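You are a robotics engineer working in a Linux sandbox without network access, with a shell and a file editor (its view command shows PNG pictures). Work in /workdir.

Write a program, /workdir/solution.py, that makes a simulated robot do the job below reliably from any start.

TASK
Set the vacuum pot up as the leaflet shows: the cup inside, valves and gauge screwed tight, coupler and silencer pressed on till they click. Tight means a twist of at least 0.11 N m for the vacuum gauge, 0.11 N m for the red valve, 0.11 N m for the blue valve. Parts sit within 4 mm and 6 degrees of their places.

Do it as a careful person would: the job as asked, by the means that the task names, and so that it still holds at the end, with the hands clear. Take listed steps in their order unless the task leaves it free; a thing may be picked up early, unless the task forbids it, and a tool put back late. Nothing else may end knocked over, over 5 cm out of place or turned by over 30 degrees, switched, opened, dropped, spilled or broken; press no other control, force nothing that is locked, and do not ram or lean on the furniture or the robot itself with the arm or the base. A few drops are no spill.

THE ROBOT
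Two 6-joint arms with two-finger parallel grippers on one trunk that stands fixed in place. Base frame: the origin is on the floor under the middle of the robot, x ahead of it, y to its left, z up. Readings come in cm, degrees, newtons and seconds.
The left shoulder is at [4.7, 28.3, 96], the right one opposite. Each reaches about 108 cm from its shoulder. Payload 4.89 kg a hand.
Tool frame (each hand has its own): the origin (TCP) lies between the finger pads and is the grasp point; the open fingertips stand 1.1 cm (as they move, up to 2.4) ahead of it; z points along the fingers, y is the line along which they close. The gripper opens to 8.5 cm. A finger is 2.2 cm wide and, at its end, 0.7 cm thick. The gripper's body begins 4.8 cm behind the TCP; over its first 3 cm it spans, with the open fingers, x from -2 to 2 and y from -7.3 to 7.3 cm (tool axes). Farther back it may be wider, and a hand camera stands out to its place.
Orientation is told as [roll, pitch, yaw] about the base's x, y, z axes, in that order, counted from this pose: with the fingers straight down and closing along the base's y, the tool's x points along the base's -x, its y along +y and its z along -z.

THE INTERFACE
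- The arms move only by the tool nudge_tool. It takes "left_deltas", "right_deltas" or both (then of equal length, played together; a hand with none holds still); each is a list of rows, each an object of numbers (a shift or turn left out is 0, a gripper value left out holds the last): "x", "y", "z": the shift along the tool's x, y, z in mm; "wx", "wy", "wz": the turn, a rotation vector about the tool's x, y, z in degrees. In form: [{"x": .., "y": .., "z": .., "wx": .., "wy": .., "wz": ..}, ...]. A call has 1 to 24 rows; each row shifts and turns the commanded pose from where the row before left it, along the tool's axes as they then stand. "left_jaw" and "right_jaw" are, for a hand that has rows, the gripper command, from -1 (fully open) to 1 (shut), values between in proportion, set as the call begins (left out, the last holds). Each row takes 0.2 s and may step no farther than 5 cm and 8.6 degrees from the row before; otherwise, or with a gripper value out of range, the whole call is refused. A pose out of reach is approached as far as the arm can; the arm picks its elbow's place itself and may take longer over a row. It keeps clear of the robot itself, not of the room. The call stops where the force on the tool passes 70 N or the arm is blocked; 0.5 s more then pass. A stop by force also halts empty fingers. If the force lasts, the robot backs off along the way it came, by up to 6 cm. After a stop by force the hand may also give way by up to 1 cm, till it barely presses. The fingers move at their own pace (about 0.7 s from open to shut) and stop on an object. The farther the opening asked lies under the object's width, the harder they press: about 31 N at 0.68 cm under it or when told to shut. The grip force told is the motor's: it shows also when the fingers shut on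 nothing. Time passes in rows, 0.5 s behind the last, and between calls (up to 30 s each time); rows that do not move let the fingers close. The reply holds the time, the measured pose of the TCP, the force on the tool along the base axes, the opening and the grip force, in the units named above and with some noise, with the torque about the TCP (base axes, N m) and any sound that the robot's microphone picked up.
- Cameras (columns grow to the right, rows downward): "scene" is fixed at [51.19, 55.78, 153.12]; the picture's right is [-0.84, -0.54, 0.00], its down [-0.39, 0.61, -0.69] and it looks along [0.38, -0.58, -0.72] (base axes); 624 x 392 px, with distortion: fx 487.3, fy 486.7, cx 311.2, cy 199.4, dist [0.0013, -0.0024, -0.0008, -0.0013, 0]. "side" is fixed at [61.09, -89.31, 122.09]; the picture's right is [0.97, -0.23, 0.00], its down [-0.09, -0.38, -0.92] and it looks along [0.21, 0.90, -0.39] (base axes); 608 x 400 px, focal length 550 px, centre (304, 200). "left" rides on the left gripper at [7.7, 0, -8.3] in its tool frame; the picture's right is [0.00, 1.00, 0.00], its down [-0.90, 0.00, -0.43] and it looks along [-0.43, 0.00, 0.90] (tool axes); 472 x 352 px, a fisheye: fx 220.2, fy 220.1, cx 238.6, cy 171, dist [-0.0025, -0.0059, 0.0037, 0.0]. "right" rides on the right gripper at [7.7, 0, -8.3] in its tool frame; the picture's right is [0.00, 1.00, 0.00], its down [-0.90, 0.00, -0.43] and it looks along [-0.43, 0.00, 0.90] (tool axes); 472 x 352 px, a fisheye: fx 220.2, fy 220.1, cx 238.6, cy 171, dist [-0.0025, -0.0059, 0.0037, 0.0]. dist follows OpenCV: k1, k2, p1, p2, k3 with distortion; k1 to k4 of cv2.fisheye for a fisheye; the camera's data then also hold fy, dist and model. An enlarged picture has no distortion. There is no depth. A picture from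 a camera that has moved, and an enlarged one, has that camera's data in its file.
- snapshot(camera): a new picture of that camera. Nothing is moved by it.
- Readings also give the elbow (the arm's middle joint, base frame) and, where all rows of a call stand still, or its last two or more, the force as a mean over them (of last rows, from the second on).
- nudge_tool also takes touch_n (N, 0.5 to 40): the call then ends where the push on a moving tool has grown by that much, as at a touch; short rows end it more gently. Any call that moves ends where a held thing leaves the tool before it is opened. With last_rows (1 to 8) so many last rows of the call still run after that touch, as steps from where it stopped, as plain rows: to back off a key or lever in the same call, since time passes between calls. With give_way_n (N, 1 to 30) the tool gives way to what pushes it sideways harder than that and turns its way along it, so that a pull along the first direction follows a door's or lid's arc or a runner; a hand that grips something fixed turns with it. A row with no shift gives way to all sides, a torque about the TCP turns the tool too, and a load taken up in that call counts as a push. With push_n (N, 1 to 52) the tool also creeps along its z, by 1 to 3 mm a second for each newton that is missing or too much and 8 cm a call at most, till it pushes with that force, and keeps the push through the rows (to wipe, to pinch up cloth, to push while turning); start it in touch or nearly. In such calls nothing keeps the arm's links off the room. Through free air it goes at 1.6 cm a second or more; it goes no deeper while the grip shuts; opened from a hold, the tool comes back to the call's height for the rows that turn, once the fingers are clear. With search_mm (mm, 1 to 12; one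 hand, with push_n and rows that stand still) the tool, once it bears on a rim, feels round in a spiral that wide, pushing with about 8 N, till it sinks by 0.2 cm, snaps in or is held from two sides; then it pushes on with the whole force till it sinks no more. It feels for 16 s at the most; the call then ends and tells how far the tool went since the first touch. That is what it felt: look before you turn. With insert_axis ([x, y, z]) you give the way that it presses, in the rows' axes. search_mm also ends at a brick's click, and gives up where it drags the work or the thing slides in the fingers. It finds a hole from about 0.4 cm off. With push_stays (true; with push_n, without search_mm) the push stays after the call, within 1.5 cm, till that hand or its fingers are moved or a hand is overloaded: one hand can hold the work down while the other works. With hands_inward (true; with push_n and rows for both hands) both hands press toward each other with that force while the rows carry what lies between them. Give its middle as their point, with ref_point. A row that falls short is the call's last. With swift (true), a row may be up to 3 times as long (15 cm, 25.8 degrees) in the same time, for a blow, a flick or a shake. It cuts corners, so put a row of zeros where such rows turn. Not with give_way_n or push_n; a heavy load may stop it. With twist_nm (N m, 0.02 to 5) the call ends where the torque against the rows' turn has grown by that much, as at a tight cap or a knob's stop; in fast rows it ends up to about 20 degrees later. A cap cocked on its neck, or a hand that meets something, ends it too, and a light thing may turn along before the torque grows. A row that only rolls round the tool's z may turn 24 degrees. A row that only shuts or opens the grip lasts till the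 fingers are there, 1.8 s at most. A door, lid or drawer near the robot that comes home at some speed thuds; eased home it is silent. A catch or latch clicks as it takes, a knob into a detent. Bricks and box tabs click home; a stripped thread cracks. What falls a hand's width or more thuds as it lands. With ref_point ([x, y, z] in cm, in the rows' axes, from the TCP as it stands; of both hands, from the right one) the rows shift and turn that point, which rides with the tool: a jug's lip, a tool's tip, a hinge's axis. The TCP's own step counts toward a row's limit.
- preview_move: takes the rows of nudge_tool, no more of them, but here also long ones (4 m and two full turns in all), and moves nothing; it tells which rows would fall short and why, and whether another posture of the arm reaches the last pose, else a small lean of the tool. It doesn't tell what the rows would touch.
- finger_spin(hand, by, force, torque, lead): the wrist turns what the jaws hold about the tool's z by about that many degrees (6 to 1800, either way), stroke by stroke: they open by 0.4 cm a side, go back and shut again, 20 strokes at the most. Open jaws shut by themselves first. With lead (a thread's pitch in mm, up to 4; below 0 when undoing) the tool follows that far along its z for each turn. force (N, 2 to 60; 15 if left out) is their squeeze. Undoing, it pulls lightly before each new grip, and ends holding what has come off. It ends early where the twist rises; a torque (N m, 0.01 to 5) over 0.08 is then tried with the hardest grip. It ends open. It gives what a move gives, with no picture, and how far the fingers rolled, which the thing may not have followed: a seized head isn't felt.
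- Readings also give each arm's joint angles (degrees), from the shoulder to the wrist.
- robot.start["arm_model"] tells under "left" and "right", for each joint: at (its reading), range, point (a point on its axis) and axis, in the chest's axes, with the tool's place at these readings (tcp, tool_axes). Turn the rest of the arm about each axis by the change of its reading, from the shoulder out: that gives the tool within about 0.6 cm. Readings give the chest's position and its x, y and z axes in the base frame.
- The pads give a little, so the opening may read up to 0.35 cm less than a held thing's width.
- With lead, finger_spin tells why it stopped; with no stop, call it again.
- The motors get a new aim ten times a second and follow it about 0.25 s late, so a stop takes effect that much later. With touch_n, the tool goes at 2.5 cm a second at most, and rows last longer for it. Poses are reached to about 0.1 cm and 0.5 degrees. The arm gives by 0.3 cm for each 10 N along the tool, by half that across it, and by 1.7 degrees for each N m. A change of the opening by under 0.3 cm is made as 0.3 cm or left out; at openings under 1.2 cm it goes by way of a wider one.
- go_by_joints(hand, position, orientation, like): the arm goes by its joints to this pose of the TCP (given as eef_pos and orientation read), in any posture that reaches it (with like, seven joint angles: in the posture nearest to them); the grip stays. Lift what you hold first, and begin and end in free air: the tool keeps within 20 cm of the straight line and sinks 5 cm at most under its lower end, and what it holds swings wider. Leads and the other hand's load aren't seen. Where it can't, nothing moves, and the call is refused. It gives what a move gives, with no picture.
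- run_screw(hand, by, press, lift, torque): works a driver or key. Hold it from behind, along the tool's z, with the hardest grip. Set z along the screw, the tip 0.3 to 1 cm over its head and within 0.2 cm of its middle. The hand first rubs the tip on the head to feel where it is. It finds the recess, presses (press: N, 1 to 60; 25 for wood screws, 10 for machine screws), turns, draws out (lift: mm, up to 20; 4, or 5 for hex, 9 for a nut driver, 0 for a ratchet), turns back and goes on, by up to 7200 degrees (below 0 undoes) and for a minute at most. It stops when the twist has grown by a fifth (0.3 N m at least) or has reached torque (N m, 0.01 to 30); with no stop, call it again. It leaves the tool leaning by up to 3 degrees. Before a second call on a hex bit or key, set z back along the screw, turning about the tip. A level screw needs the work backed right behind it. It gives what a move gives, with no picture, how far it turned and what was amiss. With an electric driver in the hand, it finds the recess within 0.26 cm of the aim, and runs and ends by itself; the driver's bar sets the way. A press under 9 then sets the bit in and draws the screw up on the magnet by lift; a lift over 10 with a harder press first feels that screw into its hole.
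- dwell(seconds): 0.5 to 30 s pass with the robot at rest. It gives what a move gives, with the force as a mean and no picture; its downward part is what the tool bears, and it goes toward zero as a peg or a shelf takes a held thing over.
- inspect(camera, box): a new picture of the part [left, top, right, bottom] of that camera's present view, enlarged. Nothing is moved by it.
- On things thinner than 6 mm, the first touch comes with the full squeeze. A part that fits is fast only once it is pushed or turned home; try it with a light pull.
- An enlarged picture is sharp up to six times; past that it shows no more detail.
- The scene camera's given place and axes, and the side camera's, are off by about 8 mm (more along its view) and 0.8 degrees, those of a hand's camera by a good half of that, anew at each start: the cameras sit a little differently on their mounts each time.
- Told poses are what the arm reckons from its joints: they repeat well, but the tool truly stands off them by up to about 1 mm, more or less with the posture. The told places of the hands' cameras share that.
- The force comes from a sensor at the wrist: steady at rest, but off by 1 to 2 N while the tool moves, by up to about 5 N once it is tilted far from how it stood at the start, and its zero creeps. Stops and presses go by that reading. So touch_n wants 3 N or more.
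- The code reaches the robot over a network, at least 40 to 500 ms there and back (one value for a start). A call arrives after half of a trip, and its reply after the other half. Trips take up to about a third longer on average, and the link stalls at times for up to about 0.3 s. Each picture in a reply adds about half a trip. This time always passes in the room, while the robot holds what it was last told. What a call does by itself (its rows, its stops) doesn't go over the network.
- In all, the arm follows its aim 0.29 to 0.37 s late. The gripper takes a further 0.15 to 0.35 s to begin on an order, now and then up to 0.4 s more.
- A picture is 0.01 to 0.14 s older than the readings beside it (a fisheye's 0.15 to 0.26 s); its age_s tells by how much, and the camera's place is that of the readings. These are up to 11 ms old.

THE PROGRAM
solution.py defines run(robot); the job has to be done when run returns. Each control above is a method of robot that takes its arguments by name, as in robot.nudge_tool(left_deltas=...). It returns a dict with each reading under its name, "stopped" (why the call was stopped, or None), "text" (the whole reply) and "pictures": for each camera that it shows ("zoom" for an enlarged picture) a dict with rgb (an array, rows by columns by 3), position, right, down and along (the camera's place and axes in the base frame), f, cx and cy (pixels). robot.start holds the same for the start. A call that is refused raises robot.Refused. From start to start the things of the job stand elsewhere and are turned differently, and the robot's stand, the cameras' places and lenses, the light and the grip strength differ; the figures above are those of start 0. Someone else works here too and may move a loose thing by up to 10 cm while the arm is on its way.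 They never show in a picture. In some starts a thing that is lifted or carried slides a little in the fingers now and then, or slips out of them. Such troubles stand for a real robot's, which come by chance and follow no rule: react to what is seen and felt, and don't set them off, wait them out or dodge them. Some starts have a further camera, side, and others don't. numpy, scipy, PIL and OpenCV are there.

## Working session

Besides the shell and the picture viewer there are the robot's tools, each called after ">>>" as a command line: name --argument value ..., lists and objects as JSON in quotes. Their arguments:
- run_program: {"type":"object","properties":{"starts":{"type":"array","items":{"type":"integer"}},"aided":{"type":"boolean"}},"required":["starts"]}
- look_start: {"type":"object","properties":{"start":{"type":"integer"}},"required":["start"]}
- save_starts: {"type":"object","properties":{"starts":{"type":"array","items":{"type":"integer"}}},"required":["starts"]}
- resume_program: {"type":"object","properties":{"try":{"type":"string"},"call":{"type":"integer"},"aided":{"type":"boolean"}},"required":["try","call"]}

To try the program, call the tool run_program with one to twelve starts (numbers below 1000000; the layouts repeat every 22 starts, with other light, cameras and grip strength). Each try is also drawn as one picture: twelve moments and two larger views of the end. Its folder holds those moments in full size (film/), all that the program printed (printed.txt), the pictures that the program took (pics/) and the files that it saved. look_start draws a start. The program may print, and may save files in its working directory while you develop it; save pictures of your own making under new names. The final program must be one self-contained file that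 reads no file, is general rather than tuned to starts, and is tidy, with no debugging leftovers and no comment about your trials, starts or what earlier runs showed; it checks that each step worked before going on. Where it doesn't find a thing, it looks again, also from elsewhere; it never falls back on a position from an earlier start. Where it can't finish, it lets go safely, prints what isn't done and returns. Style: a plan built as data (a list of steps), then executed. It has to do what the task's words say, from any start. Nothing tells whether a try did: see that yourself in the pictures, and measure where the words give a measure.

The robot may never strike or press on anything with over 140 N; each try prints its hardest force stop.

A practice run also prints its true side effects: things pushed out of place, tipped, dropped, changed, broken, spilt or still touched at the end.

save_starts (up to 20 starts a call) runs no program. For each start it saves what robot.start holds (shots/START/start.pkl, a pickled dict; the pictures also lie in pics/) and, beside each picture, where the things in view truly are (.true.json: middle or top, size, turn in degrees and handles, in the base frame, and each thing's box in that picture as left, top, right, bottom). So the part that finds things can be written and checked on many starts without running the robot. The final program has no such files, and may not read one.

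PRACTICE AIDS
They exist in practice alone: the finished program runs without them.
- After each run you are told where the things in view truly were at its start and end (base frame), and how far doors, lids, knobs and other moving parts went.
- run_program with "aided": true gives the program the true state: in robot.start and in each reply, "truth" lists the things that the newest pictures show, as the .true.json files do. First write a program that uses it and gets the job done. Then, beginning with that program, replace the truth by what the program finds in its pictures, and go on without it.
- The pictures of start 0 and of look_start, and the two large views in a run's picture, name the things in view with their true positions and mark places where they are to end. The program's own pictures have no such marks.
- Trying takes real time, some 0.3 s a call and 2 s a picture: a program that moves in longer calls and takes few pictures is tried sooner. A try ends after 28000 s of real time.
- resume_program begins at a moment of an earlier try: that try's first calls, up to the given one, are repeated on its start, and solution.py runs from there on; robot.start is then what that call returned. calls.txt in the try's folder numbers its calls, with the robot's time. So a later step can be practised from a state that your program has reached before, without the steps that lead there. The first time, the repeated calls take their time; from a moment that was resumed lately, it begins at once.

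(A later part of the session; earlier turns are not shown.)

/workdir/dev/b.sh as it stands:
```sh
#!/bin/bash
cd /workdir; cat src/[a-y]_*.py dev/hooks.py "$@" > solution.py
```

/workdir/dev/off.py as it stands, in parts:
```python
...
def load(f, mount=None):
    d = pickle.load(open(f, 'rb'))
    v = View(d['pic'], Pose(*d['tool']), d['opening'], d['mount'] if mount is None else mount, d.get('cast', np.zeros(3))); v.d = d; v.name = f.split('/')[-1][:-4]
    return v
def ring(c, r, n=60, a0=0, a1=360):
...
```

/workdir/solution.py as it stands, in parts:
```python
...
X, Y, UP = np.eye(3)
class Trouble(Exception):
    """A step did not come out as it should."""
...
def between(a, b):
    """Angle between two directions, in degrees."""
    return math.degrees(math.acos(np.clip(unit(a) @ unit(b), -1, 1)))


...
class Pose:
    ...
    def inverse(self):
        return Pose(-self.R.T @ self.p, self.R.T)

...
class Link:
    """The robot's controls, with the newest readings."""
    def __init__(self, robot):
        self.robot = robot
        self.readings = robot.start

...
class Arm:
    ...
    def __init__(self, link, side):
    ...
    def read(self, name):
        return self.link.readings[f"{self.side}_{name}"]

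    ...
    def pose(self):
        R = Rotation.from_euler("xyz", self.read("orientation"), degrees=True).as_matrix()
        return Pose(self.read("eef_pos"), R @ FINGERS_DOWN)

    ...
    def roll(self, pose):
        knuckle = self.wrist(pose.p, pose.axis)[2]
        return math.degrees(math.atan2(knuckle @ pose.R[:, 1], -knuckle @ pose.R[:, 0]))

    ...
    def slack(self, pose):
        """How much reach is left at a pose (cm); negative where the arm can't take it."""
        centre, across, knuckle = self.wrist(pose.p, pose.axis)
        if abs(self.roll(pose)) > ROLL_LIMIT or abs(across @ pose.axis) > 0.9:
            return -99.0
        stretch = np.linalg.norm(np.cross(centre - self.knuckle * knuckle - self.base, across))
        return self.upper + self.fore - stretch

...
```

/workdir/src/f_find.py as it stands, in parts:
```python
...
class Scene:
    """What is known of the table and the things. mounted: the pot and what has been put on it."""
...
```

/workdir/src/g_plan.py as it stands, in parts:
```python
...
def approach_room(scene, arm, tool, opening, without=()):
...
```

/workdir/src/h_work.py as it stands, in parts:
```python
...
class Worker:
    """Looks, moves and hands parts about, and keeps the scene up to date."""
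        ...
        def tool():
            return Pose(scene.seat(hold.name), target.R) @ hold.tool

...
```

```bash
cd /workdir && cp dev/hooks.py dev/hooks_old.py && cat > dev/hooks.py <<'EOF'


# ---- development hooks
import pickle, time, traceback
np.set_printoptions(suppress=True, linewidth=200, precision=2)
TRUTH = {}
NAMES = {'pot': 'vacuum pot', 'gasket': 'gasket', 'lid': 'pot lid', 'cup': 'silicone cup', 'gauge': 'vacuum gauge', 'red valve': 'red valve', 'blue valve': 'blue valve', 'silencer': 'silencer', 'coupler': 'hose coupler', 'board': 'fittings board'}
_LOG = open('log.txt', 'w')
_T0 = time.process_time()
_N = [0]
def log(*a): print(*a, file=_LOG, flush=True)
_call = Link.call
def _logged(self, control, **kw):
    try:
        rep = _call(self, control, **kw)
    except Exception as e:
        log('  REFUSED', control, repr(e)[:300]); raise
    _N[0] += 1
    for th in rep.get('truth') or []: TRUTH[th['name']] = dict(th, n=_N[0])
    if control != 'inspect':
        h = kw.get('hand') or ('left' if 'left_deltas' in kw else 'right')
        l = self.readings
        extra = ' / '.join(x for x in rep['text'].split('\n') if not x.startswith(('left_', 'right_', 'chest', 'clock', 'left joints', 'right joints', 'stops so far')))
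        opt = {k: (len(v) if 'deltas' in k else (round(v, 2) if isinstance(v, float) else v)) for k, v in kw.items() if k not in ('hand', 'insert_axis')}
        log(f'  [{_N[0]}] {l["clock"]} {h[0].upper()} {control[:6]}', ' '.join(f'{k.replace("_deltas","").replace("left_","").replace("right_","")}={v}' for k, v in opt.items()), l[h + '_eef_pos'], l[h + '_orientation'], 'F', l[h + '_wrist_force'], 'M', l[h + '_moment'], 'w', l[h + '_width'], l[h + '_gripper_force'], '|', extra[:500])
    return rep
Link.call = _logged
_enlarge = enlarge
def enlarge(arm, point, radius):
    v = _enlarge(arm, point, radius)
    v.name = f'v{_N[0]:03d}'
    ok, jpg = cv2.imencode('.png', v.rgb.astype(np.uint8))
    pic = dict(png=jpg, position=v.told.p, along=v.told.axis, right=v.told.R[:, 0], f=v.f, cx=v.centre[0], cy=v.centre[1])
    pickle.dump(dict(pic=pic, tool=(v.tool.p, v.tool.R), opening=v.opening, mount=arm.mount, cast=arm.cast, side=arm.side, truth=dict(TRUTH), point=np.array(point), radius=radius), open(v.name + '.pkl', 'wb'))
    return v
def boxmid(name, pose):
    h = SHAPES[name].hull; return pose((h.min(0) + h.max(0)) / 2)
def told(name, pose):
    if pose is None: return f'{name} NONE'
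    s = f'{name} {boxmid(name, pose)} t{between(pose.axis, UP):.0f}'
    t = TRUTH.get(NAMES[name])
    if t: s += f' ERR {boxmid(name, pose) - np.array(t["centre"])} dt{between(pose.axis, UP) - t["tilt"]:.0f}' + (' (old)' if t['n'] < _N[0] - 3 else '')
    return s
def _wrap(owner, name, after):
    f = getattr(owner, name) if not isinstance(owner, dict) else owner[name]
    def g(*a, **k):
        t = time.process_time(); r = f(*a, **k); after(r, time.process_time() - t, *a, **k); return r
    if isinstance(owner, dict): owner[name] = g
    else: setattr(owner, name, g)
def _dump(scene, tag, **more):
    pickle.dump(dict(poses={k: (p.p, p.R) for k, p in scene.poses.items()}, mounted=list(scene.mounted), home=set(scene.home), table=dict(vars(scene.table)) if tag == 'update' else None, truth=dict(TRUTH), **more), open(f's{_N[0]:03d}_{tag}.pkl', 'wb'))
_wrap(Scene, 'search', lambda r, t, s, name, views: log(f'SEARCH {told(name, r.pose)} {r.colour:.2f}+{r.outline:.2f} {t:.0f}s'))
_wrap(Scene, 'update', lambda r, t, s, views: _dump(s, 'update', views=[v.name for v in views]))
_wrap(Worker, 'all_agree', lambda r, t, w, name, seen, views: r or log('DISAGREE', name))
_refit = Scene.refit
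def _refit2(self, name, pose, views, **k):
    r = _refit(self, name, pose, views, **k)
    if k: log(f'EXAMINE {told(name, r.pose)} {r.colour:.2f}+{r.outline:.2f} moved {np.linalg.norm(boxmid(name, r.pose) - boxmid(name, pose)):.2f}', *[v.name for v in views]); _dump(self, 'examine' + name[:3], name=name, guess=(pose.p, pose.R), found=(r.pose.p, r.pose.R), views=[v.name for v in views])
    return r
Scene.refit = _refit2
_wrap(Worker, 'confirm', lambda r, t, w, arm, name: log('CONFIRM', told(name, w.scene.poses[name]), f'v{_N[0]:03d}'))
_in_hand = Worker.look_in_hand
def _in_hand2(w, arm):
    h = w.load(arm); before = arm.pose @ h.tool.inverse(); r = _in_hand(w, arm); after = arm.pose @ h.tool.inverse()
    log(f'INHAND {r:.2f} before', told(h.name, before), '| after', told(h.name, after), f'v{_N[0]:03d}')
    _dump(w.scene, 'inhand', name=h.name, guess=(before.p, before.R), found=(after.p, after.R), views=[f'v{_N[0]:03d}'])
    return r
Worker.look_in_hand = _in_hand2
def _planned(T, t, scene, arms, name, *a, **k):
    _dump(scene, 'plan', name=name)
    if not T: return log('PLAN', name, 'NONE', f'{t:.0f}s')
    a = scene.poses[name] @ T.hold.tool; b = T.target @ T.hold.tool
    log('PLAN', name, T.arm.side, 'cost %.2f chord %.1f w %.1f open %.1f tilt %d/%d roll %d/%d slack %.1f/%.1f room %.2f/%.2f' % (T.cost, T.hold.chord, T.hold.width, T.hold.opening, between(a.axis, -UP), between(b.axis, -UP), T.arm.roll(a), T.arm.roll(b), T.arm.slack(a), T.arm.slack(b), approach_room(scene, T.arm, a, T.hold.opening), approach_room(scene, T.arm, b, T.hold.opening, [name])), T.hold.tool.p, 'to', T.target.p, f'{t:.0f}s')
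_wrap(globals(), 'plan_transfer', _planned)
_wrap(globals(), 'plan_slide', lambda r, t, *a: log('SLIDE', r[0].side, r[1][0], r[1][-1], r[2], f'{t:.0f}s'))
_wrap(globals(), 'calibrate', lambda r, t, arm: log('CALIB', arm.side, f'{r:.2f}', arm.mount, arm.cast, f'{t:.0f}s'))
_wrap(Worker, 'touch_table', lambda r, t, *a: log(f'TABLE {r:.2f}'))
def _trouble(self, *a):
    Exception.__init__(self, *a); log('TROUBLE', *a, '@', '<'.join(f.name for f in traceback.extract_stack()[-2:-8:-1] if f.name != 'g'))
Trouble.__init__ = _trouble
_print = print
def print(*a, **k):
    if 'file' not in k:
        log('PRINT', *a, f'(call {_N[0]}, cpu {time.process_time() - _T0:.0f})')
        if str(a[0]).startswith('Done'): return
        a = (f'[{_N[0]}]', *a)
    _print(*a, **k)
_run = run
def run(robot):
    try: _run(robot)
    except Exception:
        log(traceback.format_exc()); raise
    print('END', f'cpu {time.process_time() - _T0:.0f}')
EOF
python - <<'EOF'
import re
s=open('/workdir/dev/off.py').read()
s=s.replace("    d = pickle.load(open(f, 'rb'))\n","    d = pickle.load(open(f, 'rb'))\n    if 'png' in d['pic']: d['pic']['rgb'] = cv2.imdecode(d['pic']['png'], 1)\n")
open('/workdir/dev/off.py','w').write(s)
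EOF
dev/b.sh && python -m pyflakes solution.py 2>/dev/null | head; python -c "import ast;ast.parse(open('solution.py').read())"; df -h /workdir | tail -1; du -sh runs
```

```text
/dev/vda        252G  2.1G   80G   3% /
530M	runs
```

>>> run_program --starts '[0,1,4,5]' --aided true

```text
start 0: the program ran to its end; ended at 1906 s after 792 calls; force stops 0; side effects: none; picture: runs/019_start0/film.png
truly, at the start (base frame, cm): vacuum pot middle [94.4, -8.1, 78.2], turned 49.0 degrees; silicone cup middle [72.9, 21.2, 77.0], turned 102.0 degrees; gasket middle [88.6, 19.0, 74.9], turned -84.0 degrees; pot lid middle [94.1, -31.5, 75.8], turned 5.0 degrees; red valve middle [70.5, -6.1, 75.2], turned -161.0 degrees; blue valve middle [71.0, 10.8, 75.0], turned 170.0 degrees; vacuum gauge middle [76.9, 2.4, 77.6], turned -69.0 degrees; hose coupler middle [75.3, -29.8, 75.0], turned -14.0 degrees; silencer middle [78.1, -31.6, 74.8], turned -57.0 degrees; fittings board middle [75.3, -12.0, 74.9], turned -90.0 degrees
truly, at the end (base frame, cm): vacuum pot middle [87.0, -16.5, 78.2], turned 42.0 degrees; silicone cup middle [87.1, -16.5, 77.9], turned 96.0 degrees; gasket middle [87.0, -16.5, 82.7], turned -92.0 degrees; pot lid middle [87.0, -16.4, 84.7], turned -25.0 degrees; red valve middle [89.6, -19.8, 87.3], turned 170.0 degrees; blue valve middle [82.7, -16.6, 87.3], turned 143.0 degrees; vacuum gauge middle [88.9, -12.3, 87.3], turned -73.0 degrees; hose coupler middle [89.6, -20.1, 91.1], turned -168.0 degrees; silencer middle [82.5, -16.8, 90.6], turned 95.0 degrees; thumb nut middle [87.5, 57.0, 85.3], turned -90.0 degrees
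[155] Trouble with the pot within reach: the lid is not where it was.
[209] Trouble with the red valve tight on the red stud: row 23 steps farther than a row can; nothing moved.
[405] Trouble with the coupler clicked onto the red valve: there is no clear way for the arm.
[452] Trouble with the silencer clicked onto the blue valve: the right arm fell short: out of reach.
[453] While letting go: the right arm fell short: out of reach.
[497] Trouble with the coupler clicked onto the red valve: there is no clear way for the arm.
[565] Trouble with the silencer clicked onto the blue valve: the right arm fell short: out of reach.
[626] Trouble with the coupler clicked onto the red valve: the right arm fell short: out of reach.
[654] Trouble with the silencer clicked onto the blue valve: the right arm fell short: out of reach.
[681] Trouble with the coupler clicked onto the red valve: the right arm fell short: out of reach.
[708] Trouble with the silencer clicked onto the blue valve: the right arm fell short: out of reach.
[735] Trouble with the coupler clicked onto the red valve: the right arm fell short: out of reach.
[762] Trouble with the silencer clicked onto the blue valve: the right arm fell short: out of reach.
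[789] Trouble with the coupler clicked onto the red valve: the right arm fell short: out of reach.
[791] NOT DONE: the silencer clicked onto the blue valve.
[791] NOT DONE: the coupler clicked onto the red valve.
[791] END cpu 343

start 1: the program ran to its end; ended at 1643 s after 698 calls; force stops 0; side effects: none; picture: runs/019_start1/film.png
truly, at the start (base frame, cm): vacuum pot middle [90.0, -0.4, 78.2], turned -97.0 degrees; silicone cup middle [75.6, 16.8, 77.0], turned -89.0 degrees; gasket middle [93.9, 24.2, 74.9], turned -96.0 degrees; pot lid middle [90.3, -21.7, 75.8], turned -84.0 degrees; red valve middle [74.9, 22.1, 75.0], turned -19.0 degrees; blue valve middle [76.4, -12.5, 75.9], turned 83.0 degrees; vacuum gauge middle [70.9, 10.6, 75.9], turned 174.0 degrees; hose coupler middle [70.7, -27.5, 75.0], turned 137.0 degrees; silencer middle [69.4, -10.8, 74.8], turned 135.0 degrees; fittings board middle [75.3, -7.0, 74.9], turned -90.0 degrees
truly, at the end (base frame, cm): vacuum pot middle [86.7, 31.8, 78.2], turned -98.0 degrees; silicone cup middle [86.8, 31.8, 77.9], turned -88.0 degrees; gasket middle [86.6, 31.8, 82.7], turned -85.0 degrees; pot lid middle [86.5, 31.8, 84.7], turned -122.0 degrees; red valve middle [82.6, 29.9, 87.3], turned 162.0 degrees; blue valve middle [86.8, 36.5, 87.3], turned 151.0 degrees; vacuum gauge middle [90.3, 29.4, 87.3], turned 171.0 degrees; hose coupler middle [70.7, -27.5, 75.0], turned 137.0 degrees; silencer middle [86.7, 36.3, 90.6], turned 85.0 degrees
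[183] Trouble with the blue valve tight on the blue stud: the blue valve had to be moved first.
[240] Trouble with the red valve tight on the red stud: the fingers did not get hold of the red valve.
[261] Trouble with the gauge tight on the black stud: the gauge can't be taken where it lies.
[299] Trouble with the blue valve tight on the blue stud: the blue valve had to be moved first.
[470] Trouble with the silencer clicked onto the blue valve: the left arm fell short: out of reach.
[491] Trouble with the coupler clicked onto the red valve: there is no place to look at the red valve from.
[516] Trouble with the silencer clicked onto the blue valve: the left arm fell short: out of reach.
[536] Trouble with the coupler clicked onto the red valve: there is no place to look at the red valve from.
[561] Trouble with the silencer clicked onto the blue valve: the left arm fell short: out of reach.
[581] Trouble with the coupler clicked onto the red valve: there is no place to look at the red valve from.
[606] Trouble with the silencer clicked onto the blue valve: the left arm fell short: out of reach.
[626] Trouble with the coupler clicked onto the red valve: there is no place to look at the red valve from.
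[651] Trouble with the silencer clicked onto the blue valve: the left arm fell short: out of reach.
[671] Trouble with the coupler clicked onto the red valve: there is no place to look at the red valve from.
[696] Trouble with the silencer clicked onto the blue valve: the left arm fell short: out of reach.
[698] NOT DONE: the silencer clicked onto the blue valve.
[698] NOT DONE: the coupler clicked onto the red valve.
[698] END cpu 325

start 4: the program ran to its end; ended at 6675 s after 962 calls; force stops 0; side effects: none; picture: runs/019_start4/film.png
truly, at the start (base frame, cm): vacuum pot middle [88.6, -4.8, 78.2], turned -87.0 degrees; silicone cup middle [71.7, 18.2, 77.0], turned -57.0 degrees; gasket middle [89.1, 17.3, 74.9], turned 5.0 degrees; pot lid middle [86.2, -33.5, 75.8], turned 87.0 degrees; red valve middle [67.5, -33.6, 75.0], turned -49.0 degrees; blue valve middle [69.8, -4.6, 75.9], turned 72.0 degrees; vacuum gauge middle [74.3, 3.9, 76.7], turned 35.0 degrees; hose coupler middle [79.7, -20.6, 75.0], turned 57.0 degrees; silencer middle [85.3, -19.4, 74.8], turned 54.0 degrees; fittings board middle [68.6, -10.5, 74.9], turned -84.0 degrees
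truly, at the end (base frame, cm): vacuum pot middle [83.2, 17.0, 78.2], turned -97.0 degrees; silicone cup middle [83.2, 16.9, 77.9], turned -68.0 degrees; gasket middle [83.1, 17.2, 82.7], turned -10.0 degrees; pot lid middle [83.1, 17.2, 84.7], turned 87.0 degrees; red valve middle [85.5, 21.2, 87.3], turned -173.0 degrees; blue valve middle [85.0, 13.4, 87.3], turned -136.0 degrees; vacuum gauge middle [74.1, -2.4, 76.7], turned -47.0 degrees; hose coupler middle [79.7, -20.6, 75.0], turned 57.0 degrees; silencer middle [85.3, -19.4, 74.8], turned 54.0 degrees; thumb nut middle [82.5, 57.0, 85.3], turned -90.0 degrees; clogged roller middle [82.5, 57.0, 80.7], turned -90.0 degrees; scrap tray middle [75.0, 69.0, 75.6], turned -90.0 degrees
[137] Trouble with the lid in the gasket: the lid does not go onto its seat.
[181] Trouble with the lid in the gasket: the lid slipped out of the fingers.
[218] Trouble with the lid in the gasket: the lid slipped out of the fingers.
[276] Trouble with the lid in the gasket: the lid does not go onto its seat.
[410] Trouble with the blue valve tight on the blue stud: the blue valve did not get tight.
[486] Trouble with the red valve tight on the red stud: the red valve did not get tight.
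[517] Trouble with the gauge tight on the black stud: the gauge has moved.
[560] Trouble with the blue valve tight on the blue stud: the blue valve did not get tight.
[601] Trouble with the red valve tight on the red stud: the red valve did not get tight.
[620] Trouble with the gauge tight on the black stud: the gauge can't be taken where it lies.
[660] Trouble with the blue valve tight on the blue stud: the blue valve did not get tight.
[701] Trouble with the red valve tight on the red stud: the red valve did not get tight.
[720] Trouble with the gauge tight on the black stud: the gauge can't be taken where it lies.
[760] Trouble with the blue valve tight on the blue stud: the blue valve did not get tight.
[801] Trouble with the red valve tight on the red stud: the red valve did not get tight.
[820] Trouble with the gauge tight on the black stud: the gauge can't be taken where it lies.
[860] Trouble with the blue valve tight on the blue stud: the blue valve did not get tight.
[901] Trouble with the red valve tight on the red stud: the red valve did not get tight.
[920] Trouble with the gauge tight on the black stud: the gauge can't be taken where it lies.
[960] Trouble with the blue valve tight on the blue stud: the blue valve did not get tight.
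[962] NOT DONE: the blue valve tight on the blue stud.
[962] NOT DONE: the red valve tight on the red stud.
[962] NOT DONE: the gauge tight on the black stud.
[962] NOT DONE: the silencer clicked onto the blue valve.
[962] NOT DONE: the coupler clicked onto the red valve.
[962] END cpu 670

start 5: the program ran to its end; ended at 1100 s after 454 calls; force stops 0; side effects: vp gauge on the floor; picture: runs/019_start5/film.png
truly, at the start (base frame, cm): vacuum pot middle [97.0, 3.5, 78.2], turned -83.0 degrees; silicone cup middle [72.3, 25.3, 77.0], turned -134.0 degrees; gasket middle [95.1, 31.0, 74.9], turned -85.0 degrees; pot lid middle [93.6, -18.7, 75.8], turned 44.0 degrees; red valve middle [71.8, 3.2, 75.6], turned 180.0 degrees; blue valve middle [84.1, 13.9, 75.0], turned 19.0 degrees; vacuum gauge middle [73.2, 11.0, 77.6], turned -128.0 degrees; hose coupler middle [79.6, -9.8, 75.0], turned 26.0 degrees; silencer middle [75.6, -22.6, 74.8], turned -96.0 degrees; fittings board middle [75.3, -2.0, 74.9], turned -90.0 degrees
truly, at the end (base frame, cm): vacuum pot middle [87.8, 39.4, 78.2], turned -87.0 degrees; silicone cup middle [87.9, 39.3, 77.9], turned -138.0 degrees; gasket middle [87.8, 39.3, 82.7], turned -93.0 degrees; pot lid middle [87.9, 39.4, 84.7], turned -12.0 degrees; red valve middle [91.0, 36.5, 87.3], turned -124.0 degrees; blue valve middle [83.6, 38.2, 87.3], turned 173.0 degrees; vacuum gauge middle [35.0, 23.9, 1.9], turned 45.0 degrees; hose coupler middle [79.6, -9.8, 75.0], turned 26.0 degrees; silencer middle [75.6, -22.6, 74.8], turned -96.0 degrees
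[54] Trouble with the cup in the pot: the cup has moved.
[208] Trouble with the red valve tight on the red stud: the left arm fell short: out of reach.
[320] Trouble with the gauge tight on the black stud: the gauge does not go onto its seat.
[368] Trouble with the gauge tight on the black stud: the gauge can't be taken where it lies.
[387] Trouble with the gauge tight on the black stud: the gauge can't be taken where it lies.
[414] Trouble with the gauge tight on the black stud: the gauge is not where it was.
[433] Trouble with the gauge tight on the black stud: the gauge can't be taken where it lies.
[452] Trouble with the gauge tight on the black stud: the gauge can't be taken where it lies.
[454] NOT DONE: the gauge tight on the black stud.
[454] NOT DONE: the silencer clicked onto the blue valve.
[454] NOT DONE: the coupler clicked onto the red valve.
[454] END cpu 266
```

```bash
cd /workdir && grep -v '^  \[' runs/019_start0/log.txt | cut -c1-190 | head -120
```

```text
CALIB left 0.80 [-0.49 -0.16  0.69  0.33  0.16 -0.16] [-0.01 -0.01  0.14] 1s
CALIB right 0.90 [ 0.29 -0.41  0.47  0.22 -0.3   0.27] [ 0.01 -0.03  0.23] 1s
TABLE 73.97
SEARCH pot [94.58 -8.12 78.21] t0 ERR [ 0.18 -0.02  0.01] dt0 0.97+0.90 2s
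SEARCH gasket [88.61 18.95 74.88] t0 ERR [ 0.01 -0.05 -0.02] dt0 0.73+0.86 2s
SEARCH lid [ 94.27 -31.52  75.79] t0 ERR [ 0.17 -0.02 -0.01] dt0 0.61+0.87 2s
SEARCH board [ 75.44 -12.01  74.89] t0 ERR [ 0.14 -0.01 -0.01] dt0 (old) 0.91+0.82 2s
SEARCH cup [72.95 21.2  76.99] t0 ERR [ 0.05 -0.   -0.01] dt0 0.96+0.83 2s
SEARCH gauge [77.29  2.4  76.97] t8 ERR [ 0.39  0.   -0.63] dt8 0.80+0.64 5s
SEARCH red valve [70.62 -6.06 75.2 ] t98 ERR [0.12 0.04 0.  ] dt-2 0.55+0.80 5s
SEARCH blue valve [71.07 10.76 75.01] t90 ERR [ 0.07 -0.04  0.01] dt-0 0.62+0.75 3s
SEARCH silencer [ 78.27 -31.6   74.77] t98 ERR [ 0.17 -0.   -0.03] dt-0 0.79+0.94 1s
SEARCH coupler [ 75.49 -29.89  74.98] t90 ERR [ 0.19 -0.09 -0.02] dt0 0.79+0.76 2s
PRINT Done: the table looked over. (call 42, cpu 28)
PLAN cup right cost 0.87 chord 0.9 w 5.7 open 6.9 tilt 17/17 roll 20/-2 slack 6.7/4.7 room 0.61/0.79 [-0.47 -0.13  6.9 ] to [94.6  -8.11 74.86] 6s
EXAMINE pot [94.54 -8.13 78.24] t0 ERR [ 0.14 -0.03  0.04] dt0 0.97+0.93 moved 0.04 v045 v047
EXAMINE cup [73.01 21.22 77.1 ] t0 ERR [0.11 0.02 0.1 ] dt0 0.82+0.85 moved 0.12 v049 v051
PLAN cup right cost 0.87 chord 0.9 w 5.7 open 6.9 tilt 17/17 roll 20/-2 slack 6.7/4.8 room 0.61/0.79 [-0.47 -0.13  6.9 ] to [94.56 -8.12 74.89] 4s
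CONFIRM cup [73.01 21.22 77.11] t0 ERR [0.11 0.02 0.11] dt0 v054
CONFIRM pot [94.54 -8.12 78.23] t0 ERR [ 0.14 -0.02  0.03] dt0 v062
INHAND 0.00 before cup [94.49 -8.19 81.03] t0 ERR [0.09 0.01 0.13] dt-1 | after cup [94.49 -8.19 81.03] t0 ERR [0.09 0.01 0.13] dt-1 v063
EXAMINE cup [94.46 -8.19 78.05] t0 ERR [0.06 0.01 0.15] dt0 0.85+0.81 moved 0.12 v070 v072
PRINT Done: the cup in the pot. (call 72, cpu 46)
PLAN gasket left cost 2.30 chord 1.1 w 1.7 open 2.9 tilt 22/22 roll -1/-18 slack 18.0/2.4 room 0.49/0.66 [-0.84  7.83  2.88] to [94.56 -8.12 81.78] 5s
EXAMINE pot [94.39 -8.1  78.19] t0 ERR [-0.01 -0.   -0.01] dt0 0.95+0.94 moved 0.16 v076 v078
EXAMINE gasket [88.55 18.96 74.95] t0 ERR [-0.05 -0.04  0.05] dt0 0.65+0.82 moved 0.09 v080 v082
PLAN gasket left cost 2.26 chord 1.1 w 1.7 open 2.9 tilt 22/22 roll -1/-18 slack 18.0/2.6 room 0.49/0.67 [-0.84  7.83  2.88] to [94.39 -8.1  81.74] 4s
CONFIRM gasket [88.55 18.96 74.94] t0 ERR [-0.05 -0.04  0.04] dt0 v085
CONFIRM pot [94.4  -8.1  78.18] t0 ERR [-0.   -0.   -0.02] dt0 v092
INHAND 0.19 before gasket [94.44 -8.08 85.14] t1 ERR [-0.06  0.02  0.04] dt1 | after gasket [94.41 -8.09 84.95] t0 ERR [-0.09  0.01 -0.15] dt0 v093
EXAMINE gasket [94.34 -8.12 82.69] t0 ERR [-0.06 -0.02 -0.01] dt0 0.65+0.84 moved 0.06 v100 v102
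PRINT Done: the gasket on the rim. (call 102, cpu 64)
PLAN lid right cost 0.95 chord 1.4 w 2.4 open 3.6 tilt 12/12 roll -33/-2 slack 8.7/2.3 room 0.57/2.50 [-0.4  -0.19  4.27] to [94.34 -8.12 82.89] 2s
EXAMINE gasket [94.45 -8.07 82.77] t0 ERR [0.05 0.03 0.07] dt0 0.67+0.85 moved 0.15 v105 v107
EXAMINE lid [ 94.2  -31.55  75.85] t0 ERR [ 0.1  -0.05  0.05] dt0 0.60+0.83 moved 0.10 v109 v111
PLAN lid right cost 0.97 chord 1.4 w 2.4 open 3.6 tilt 12/12 roll -33/-2 slack 8.8/2.2 room 0.57/2.50 [-0.4  -0.19  4.27] to [94.46 -8.07 82.97] 2s
CONFIRM lid [ 94.18 -31.54  75.88] t0 ERR [ 0.08 -0.04  0.08] dt0 v114
CONFIRM gasket [94.43 -8.11 82.81] t0 ERR [ 0.03 -0.01  0.11] dt0 v121
INHAND 0.08 before lid [94.34 -7.99 87.19] t0 ERR [0.04 0.01 0.09] dt0 | after lid [94.39 -8.   87.12] t0 ERR [0.09 0.   0.02] dt0 v122
CONFIRM gasket [94.42 -8.11 82.82] t0 ERR [ 0.02 -0.01  0.12] dt0 v127
INHAND 0.03 before lid [94.47 -8.13 87.31] t0 ERR [ 0.07 -0.03  0.01] dt0 | after lid [94.46 -8.11 87.3 ] t0 ERR [ 0.06 -0.01 -0.  ] dt0 v128
EXAMINE lid [94.47 -8.04 84.81] t0 ERR [ 0.07 -0.04  0.11] dt0 0.66+0.88 moved 0.09 v135 v137
PRINT Done: the lid in the gasket. (call 137, cpu 77)
SLIDE right [94.51 -8.05 74.06] [ 86.51 -16.05  74.06] [] 1s
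EXAMINE lid [94.48 -8.04 84.78] t0 ERR [ 0.08 -0.04  0.08] dt0 0.67+0.86 moved 0.03 v139 v141
SLIDE right [94.54 -8.06 74.03] [ 86.54 -16.06  74.03] [] 1s
CONFIRM lid [94.48 -8.04 84.76] t0 ERR [ 0.08 -0.04  0.06] dt0 v144
EXAMINE lid [ 91.11 -11.69  84.67] t22 ERR [-3.89 -2.79 -0.03] dt22 0.07+0.23 moved 0.72 v153 v155
TROUBLE the lid is not where it was @ locate<draw_near<run<run<<module><_run_code
PRINT Trouble with the pot within reach: the lid is not where it was. (call 155, cpu 83)
SEARCH lid [95.1  -8.97 84.77] t0 ERR [ 0.1  -0.07  0.07] dt0 0.66+0.89 3s
SEARCH board [ 75.44 -12.04  74.88] t0 ERR [ 0.14 -0.04 -0.02] dt0 (old) 0.92+0.92 1s
SEARCH gauge [77.05  2.34 77.55] t0 ERR [ 0.15 -0.06 -0.05] dt0 0.69+0.68 1s
SEARCH red valve [70.62 -6.06 75.01] t90 ERR [ 0.12  0.04 -0.19] dt-10 0.57+0.68 1s
SEARCH blue valve [71.16 10.74 74.98] t90 ERR [ 0.16 -0.06 -0.02] dt-0 0.66+0.82 1s
SEARCH silencer [ 78.26 -31.64  74.76] t98 ERR [ 0.16 -0.04 -0.04] dt-0 0.80+0.92 1s
SEARCH coupler [ 75.52 -29.87  74.97] t90 ERR [ 0.22 -0.07 -0.03] dt-0 0.78+0.79 1s
SLIDE right [95.15 -9.   74.02] [ 87.15 -17.    74.02] [] 1s
EXAMINE lid [95.12 -8.94 84.78] t0 ERR [ 0.12 -0.04  0.08] dt0 0.66+0.86 moved 0.04 v177 v179
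SLIDE right [95.15 -8.96 74.03] [ 87.15 -16.96  74.03] [] 1s
CONFIRM lid [95.12 -8.94 84.77] t0 ERR [ 0.12 -0.04  0.07] dt0 v182
EXAMINE lid [ 87.   -16.8   84.77] t0 ERR [ 0.1  -0.    0.07] dt0 0.62+0.89 moved 0.02 v191 v193
PRINT Done: the pot within reach. (call 193, cpu 100)
PLAN red valve right cost 1.13 chord 1.6 w 2.9 open 4.1 tilt 55/35 roll -101/0 slack 20.2/18.8 room 0.38/0.97 [-0.13  1.32  4.43] to [ 89.96 -20.19  84.97] 3s
EXAMINE lid [ 87.   -16.81  84.78] t0 ERR [ 0.1  -0.01  0.08] dt0 0.65+0.88 moved 0.01 v195 v197
EXAMINE red valve [70.57 -6.09 75.38] t99 ERR [0.07 0.01 0.18] dt-1 0.63+0.47 moved 0.38 v199 v201
PLAN red valve right cost 1.07 chord 1.9 w 2.8 open 4.0 tilt 33/65 roll 74/61 slack 21.0/6.8 room 0.40/1.57 [0.22 1.77 3.42] to [ 89.96 -20.2   84.98] 3s
CONFIRM red valve [70.57 -6.08 75.39] t99 ERR [0.07 0.02 0.19] dt-1 v204
  REFUSED nudge_tool Refused('row 23 steps farther than a row can; nothing moved')
PRINT Trouble with the red valve tight on the red stud: row 23 steps farther than a row can; nothing moved. (call 209, cpu 111)
INHAND 0.31 before red valve [70.5  -5.99 77.32] t99 ERR [-0.1   0.01  0.12] dt-1 | after red valve [70.79 -6.15 77.3 ] t100 ERR [ 0.19 -0.15  0.1 ] dt-0 v211
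SEARCH lid [ 86.98 -16.84  84.76] t0 ERR [ 0.08 -0.04  0.06] dt0 0.65+0.92 1s
SEARCH board [ 75.45 -12.    74.89] t0 ERR [ 0.15 -0.   -0.01] dt0 0.92+0.83 1s
SEARCH gauge [77.01  2.38 77.6 ] t0 ERR [ 0.11 -0.02  0.  ] dt0 0.77+0.83 1s
SEARCH red valve [70.15 -6.13 74.98] t90 ERR [ 0.15 -0.03 -0.02] dt-0 0.58+0.78 1s
SEARCH blue valve [71.03 10.73 75.01] t90 ERR [ 0.03 -0.07  0.01] dt0 0.55+0.77 1s
SEARCH silencer [ 78.29 -31.63  74.75] t98 ERR [ 0.19 -0.03 -0.05] dt-0 0.76+0.95 1s
SEARCH coupler [ 75.54 -29.82  74.97] t90 ERR [ 0.24 -0.02 -0.03] dt-0 0.73+0.73 1s
PLAN blue valve right cost 0.58 chord 2.1 w 2.9 open 4.1 tilt 15/75 roll -46/1 slack 4.0/28.2 room 0.59/1.28 [-0.25  1.74  2.46] to [ 82.58 -17.71  84.96] 5s
EXAMINE lid [ 87.   -16.81  84.78] t0 ERR [ 0.1  -0.01  0.08] dt0 0.62+0.90 moved 0.05 v238 v240
EXAMINE blue valve [71.13 10.73 75.06] t90 ERR [ 0.13 -0.07  0.06] dt0 0.51+0.49 moved 0.11 v242 v244
PLAN blue valve right cost 0.59 chord 2.1 w 2.9 open 4.1 tilt 15/75 roll -46/1 slack 4.0/28.1 room 0.59/1.27 [-0.24  1.74  2.46] to [ 82.59 -17.68  84.98] 3s
CONFIRM blue valve [71.05 10.74 75.12] t90 ERR [ 0.05 -0.06  0.12] dt0 v247
CONFIRM lid [ 87.   -16.81  84.78] t0 ERR [ 0.1  -0.01  0.08] dt0 v255
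INHAND 0.52 before blue valve [ 82.6  -17.39  90.23] t0 ERR [-0.1   0.01  0.03] dt-1 | after blue valve [ 83.   -17.43  90.39] t1 ERR [ 0.3  -0.03  0.19] dt0 v256
INHAND 0.08 before blue valve [ 82.65 -17.43  90.09] t0 ERR [ 0.25 -0.13  0.19] dt-1 | after blue valve [ 82.6  -17.36  90.12] t1 ERR [ 0.2  -0.06  0.22] dt-0 v258
EXAMINE lid [ 86.9  -16.83  84.79] t0 ERR [ 0.   -0.03  0.09] dt0 0.61+0.93 moved 0.10 v266 v269
EXAMINE blue valve [ 82.68 -17.51  87.76] t0 ERR [ 0.08 -0.01  0.16] dt0 0.51+0.64 moved 0.19 v267 v270
EXAMINE lid [ 86.87 -16.75  84.78] t0 ERR [ 0.07 -0.05  0.08] dt0 0.65+0.91 moved 0.08 v282 v285
EXAMINE blue valve [ 82.64 -17.42  87.42] t0 ERR [ 0.04 -0.02  0.12] dt0 0.50+0.60 moved 0.06 v283 v286
PRINT Done: the blue valve tight on the blue stud. (call 286, cpu 142)
PLAN gauge right cost 0.23 chord 1.8 w 5.0 open 6.2 tilt 20/20 roll 8/-4 slack 16.8/12.2 room 0.57/1.78 [-0.44 -0.11  5.34] to [ 88.3  -12.49  84.98] 2s
EXAMINE lid [ 86.91 -16.74  84.76] t0 ERR [ 0.11 -0.04  0.06] dt0 0.66+0.89 moved 0.05 v288 v290
EXAMINE gauge [77.04  2.39 77.77] t0 ERR [ 0.14 -0.01  0.17] dt0 0.59+0.83 moved 0.17 v292 v294
PLAN gauge right cost 0.23 chord 1.8 w 5.0 open 6.2 tilt 20/20 roll 8/-4 slack 16.8/12.1 room 0.57/1.77 [-0.44 -0.11  5.34] to [ 88.33 -12.47  84.96] 1s
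CONFIRM gauge [77.03  2.39 77.78] t0 ERR [ 0.13 -0.01  0.18] dt0 v297
CONFIRM lid [ 86.92 -16.73  84.74] t0 ERR [ 0.12 -0.03  0.04] dt0 v304
INHAND 0.00 before gauge [ 88.36 -12.46  90.2 ] t0 ERR [ 0.06 -0.06  0.2 ] dt0 | after gauge [ 88.36 -12.46  90.2 ] t0 ERR [ 0.06 -0.06  0.2 ] dt0 v305
EXAMINE lid [ 86.91 -16.71  84.75] t0 ERR [ 0.01 -0.01  0.05] dt0 0.57+0.91 moved 0.03 v312 v315
EXAMINE gauge [ 88.34 -12.46  87.82] t0 ERR [ 0.04 -0.06  0.22] dt0 0.58+0.78 moved 0.08 v313 v316
EXAMINE lid [ 86.86 -16.5   84.74] t0 ERR [ 0.06 -0.    0.04] dt0 0.56+0.93 moved 0.21 v328 v331
EXAMINE gauge [ 88.43 -12.33  87.52] t0 ERR [ 0.03 -0.03  0.22] dt0 0.48+0.81 moved 0.16 v329 v332
PRINT Done: the gauge tight on the black stud. (call 332, cpu 161)
PLAN red valve right cost 0.88 chord 1.4 w 2.9 open 4.1 tilt 54/35 roll -93/0 slack 19.3/19.1 room 0.60/0.75 [-0.16  1.4   4.55] to [ 89.71 -19.99  84.94] 5s
EXAMINE lid [ 86.86 -16.56  84.75] t0 ERR [ 0.06 -0.06  0.05] dt0 0.67+0.89 moved 0.06 v334 v336
EXAMINE red valve [70.11 -6.14 75.15] t90 ERR [ 0.11 -0.04  0.15] dt0 0.58+0.60 moved 0.17 v338 v340
PLAN red valve right cost 0.77 chord 1.8 w 2.9 open 4.1 tilt 55/35 roll -94/-7 slack 19.4/19.3 room 0.49/0.67 [0.04 1.24 4.31] to [ 89.72 -20.04  84.95] 5s
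CONFIRM red valve [70.09 -6.16 75.12] t90 ERR [ 0.09 -0.06  0.12] dt-0 v344
CONFIRM lid [ 86.87 -16.56  84.75] t0 ERR [ 0.07 -0.06  0.05] dt0 v352
INHAND 0.54 before red valve [ 89.71 -19.69  90.17] t0 ERR [-0.09 -0.09 -0.03] dt0 | after red valve [ 90.25 -19.56  90.06] t1 ERR [ 0.45  0.04 -0.14] dt1 v353
INHAND 0.07 before red valve [ 89.76 -19.76  90.07] t0 ERR [ 0.56  0.04 -0.13] dt-1 | after red valve [ 89.76 -19.75  90.01] t1 ERR [ 0.56  0.05 -0.19] dt-0 v355
EXAMINE lid [ 86.87 -16.56  84.73] t0 ERR [ 0.07 -0.06  0.03] dt0 0.63+0.93 moved 0.02 v363 v366
EXAMINE red valve [ 89.75 -19.74  87.68] t0 ERR [ 0.05 -0.04  0.08] dt0 0.46+0.60 moved 0.25 v364 v367
EXAMINE lid [ 87.04 -16.42  84.75] t0 ERR [ 0.04 -0.02  0.05] dt0 0.62+0.95 moved 0.22 v379 v382
EXAMINE red valve [ 89.66 -19.81  87.39] t0 ERR [ 0.06 -0.01  0.09] dt0 0.46+0.54 moved 0.05 v380 v383
PRINT Done: the red valve tight on the red stud. (call 383, cpu 189)
PLAN coupler right cost 1.10 chord 1.8 w 2.0 open 3.2 tilt 4/84 roll 10/-6 slack 20.6/18.1 room 0.58/0.64 [-2.13 -0.    1.69] to [ 89.61 -20.08  88.99] 5s
EXAMINE red valve [ 89.65 -19.84  87.38] t0 ERR [ 0.05 -0.04  0.08] dt0 0.47+0.55 moved 0.04 v385 v387
EXAMINE silencer [ 78.19 -31.63  74.87] t98 ERR [ 0.09 -0.03  0.07] dt0 0.81+0.61 moved 0.15 v389 v392
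EXAMINE coupler [ 75.46 -29.89  75.04] t90 ERR [ 0.16 -0.09  0.04] dt0 0.55+0.55 moved 0.12 v390 v393
```

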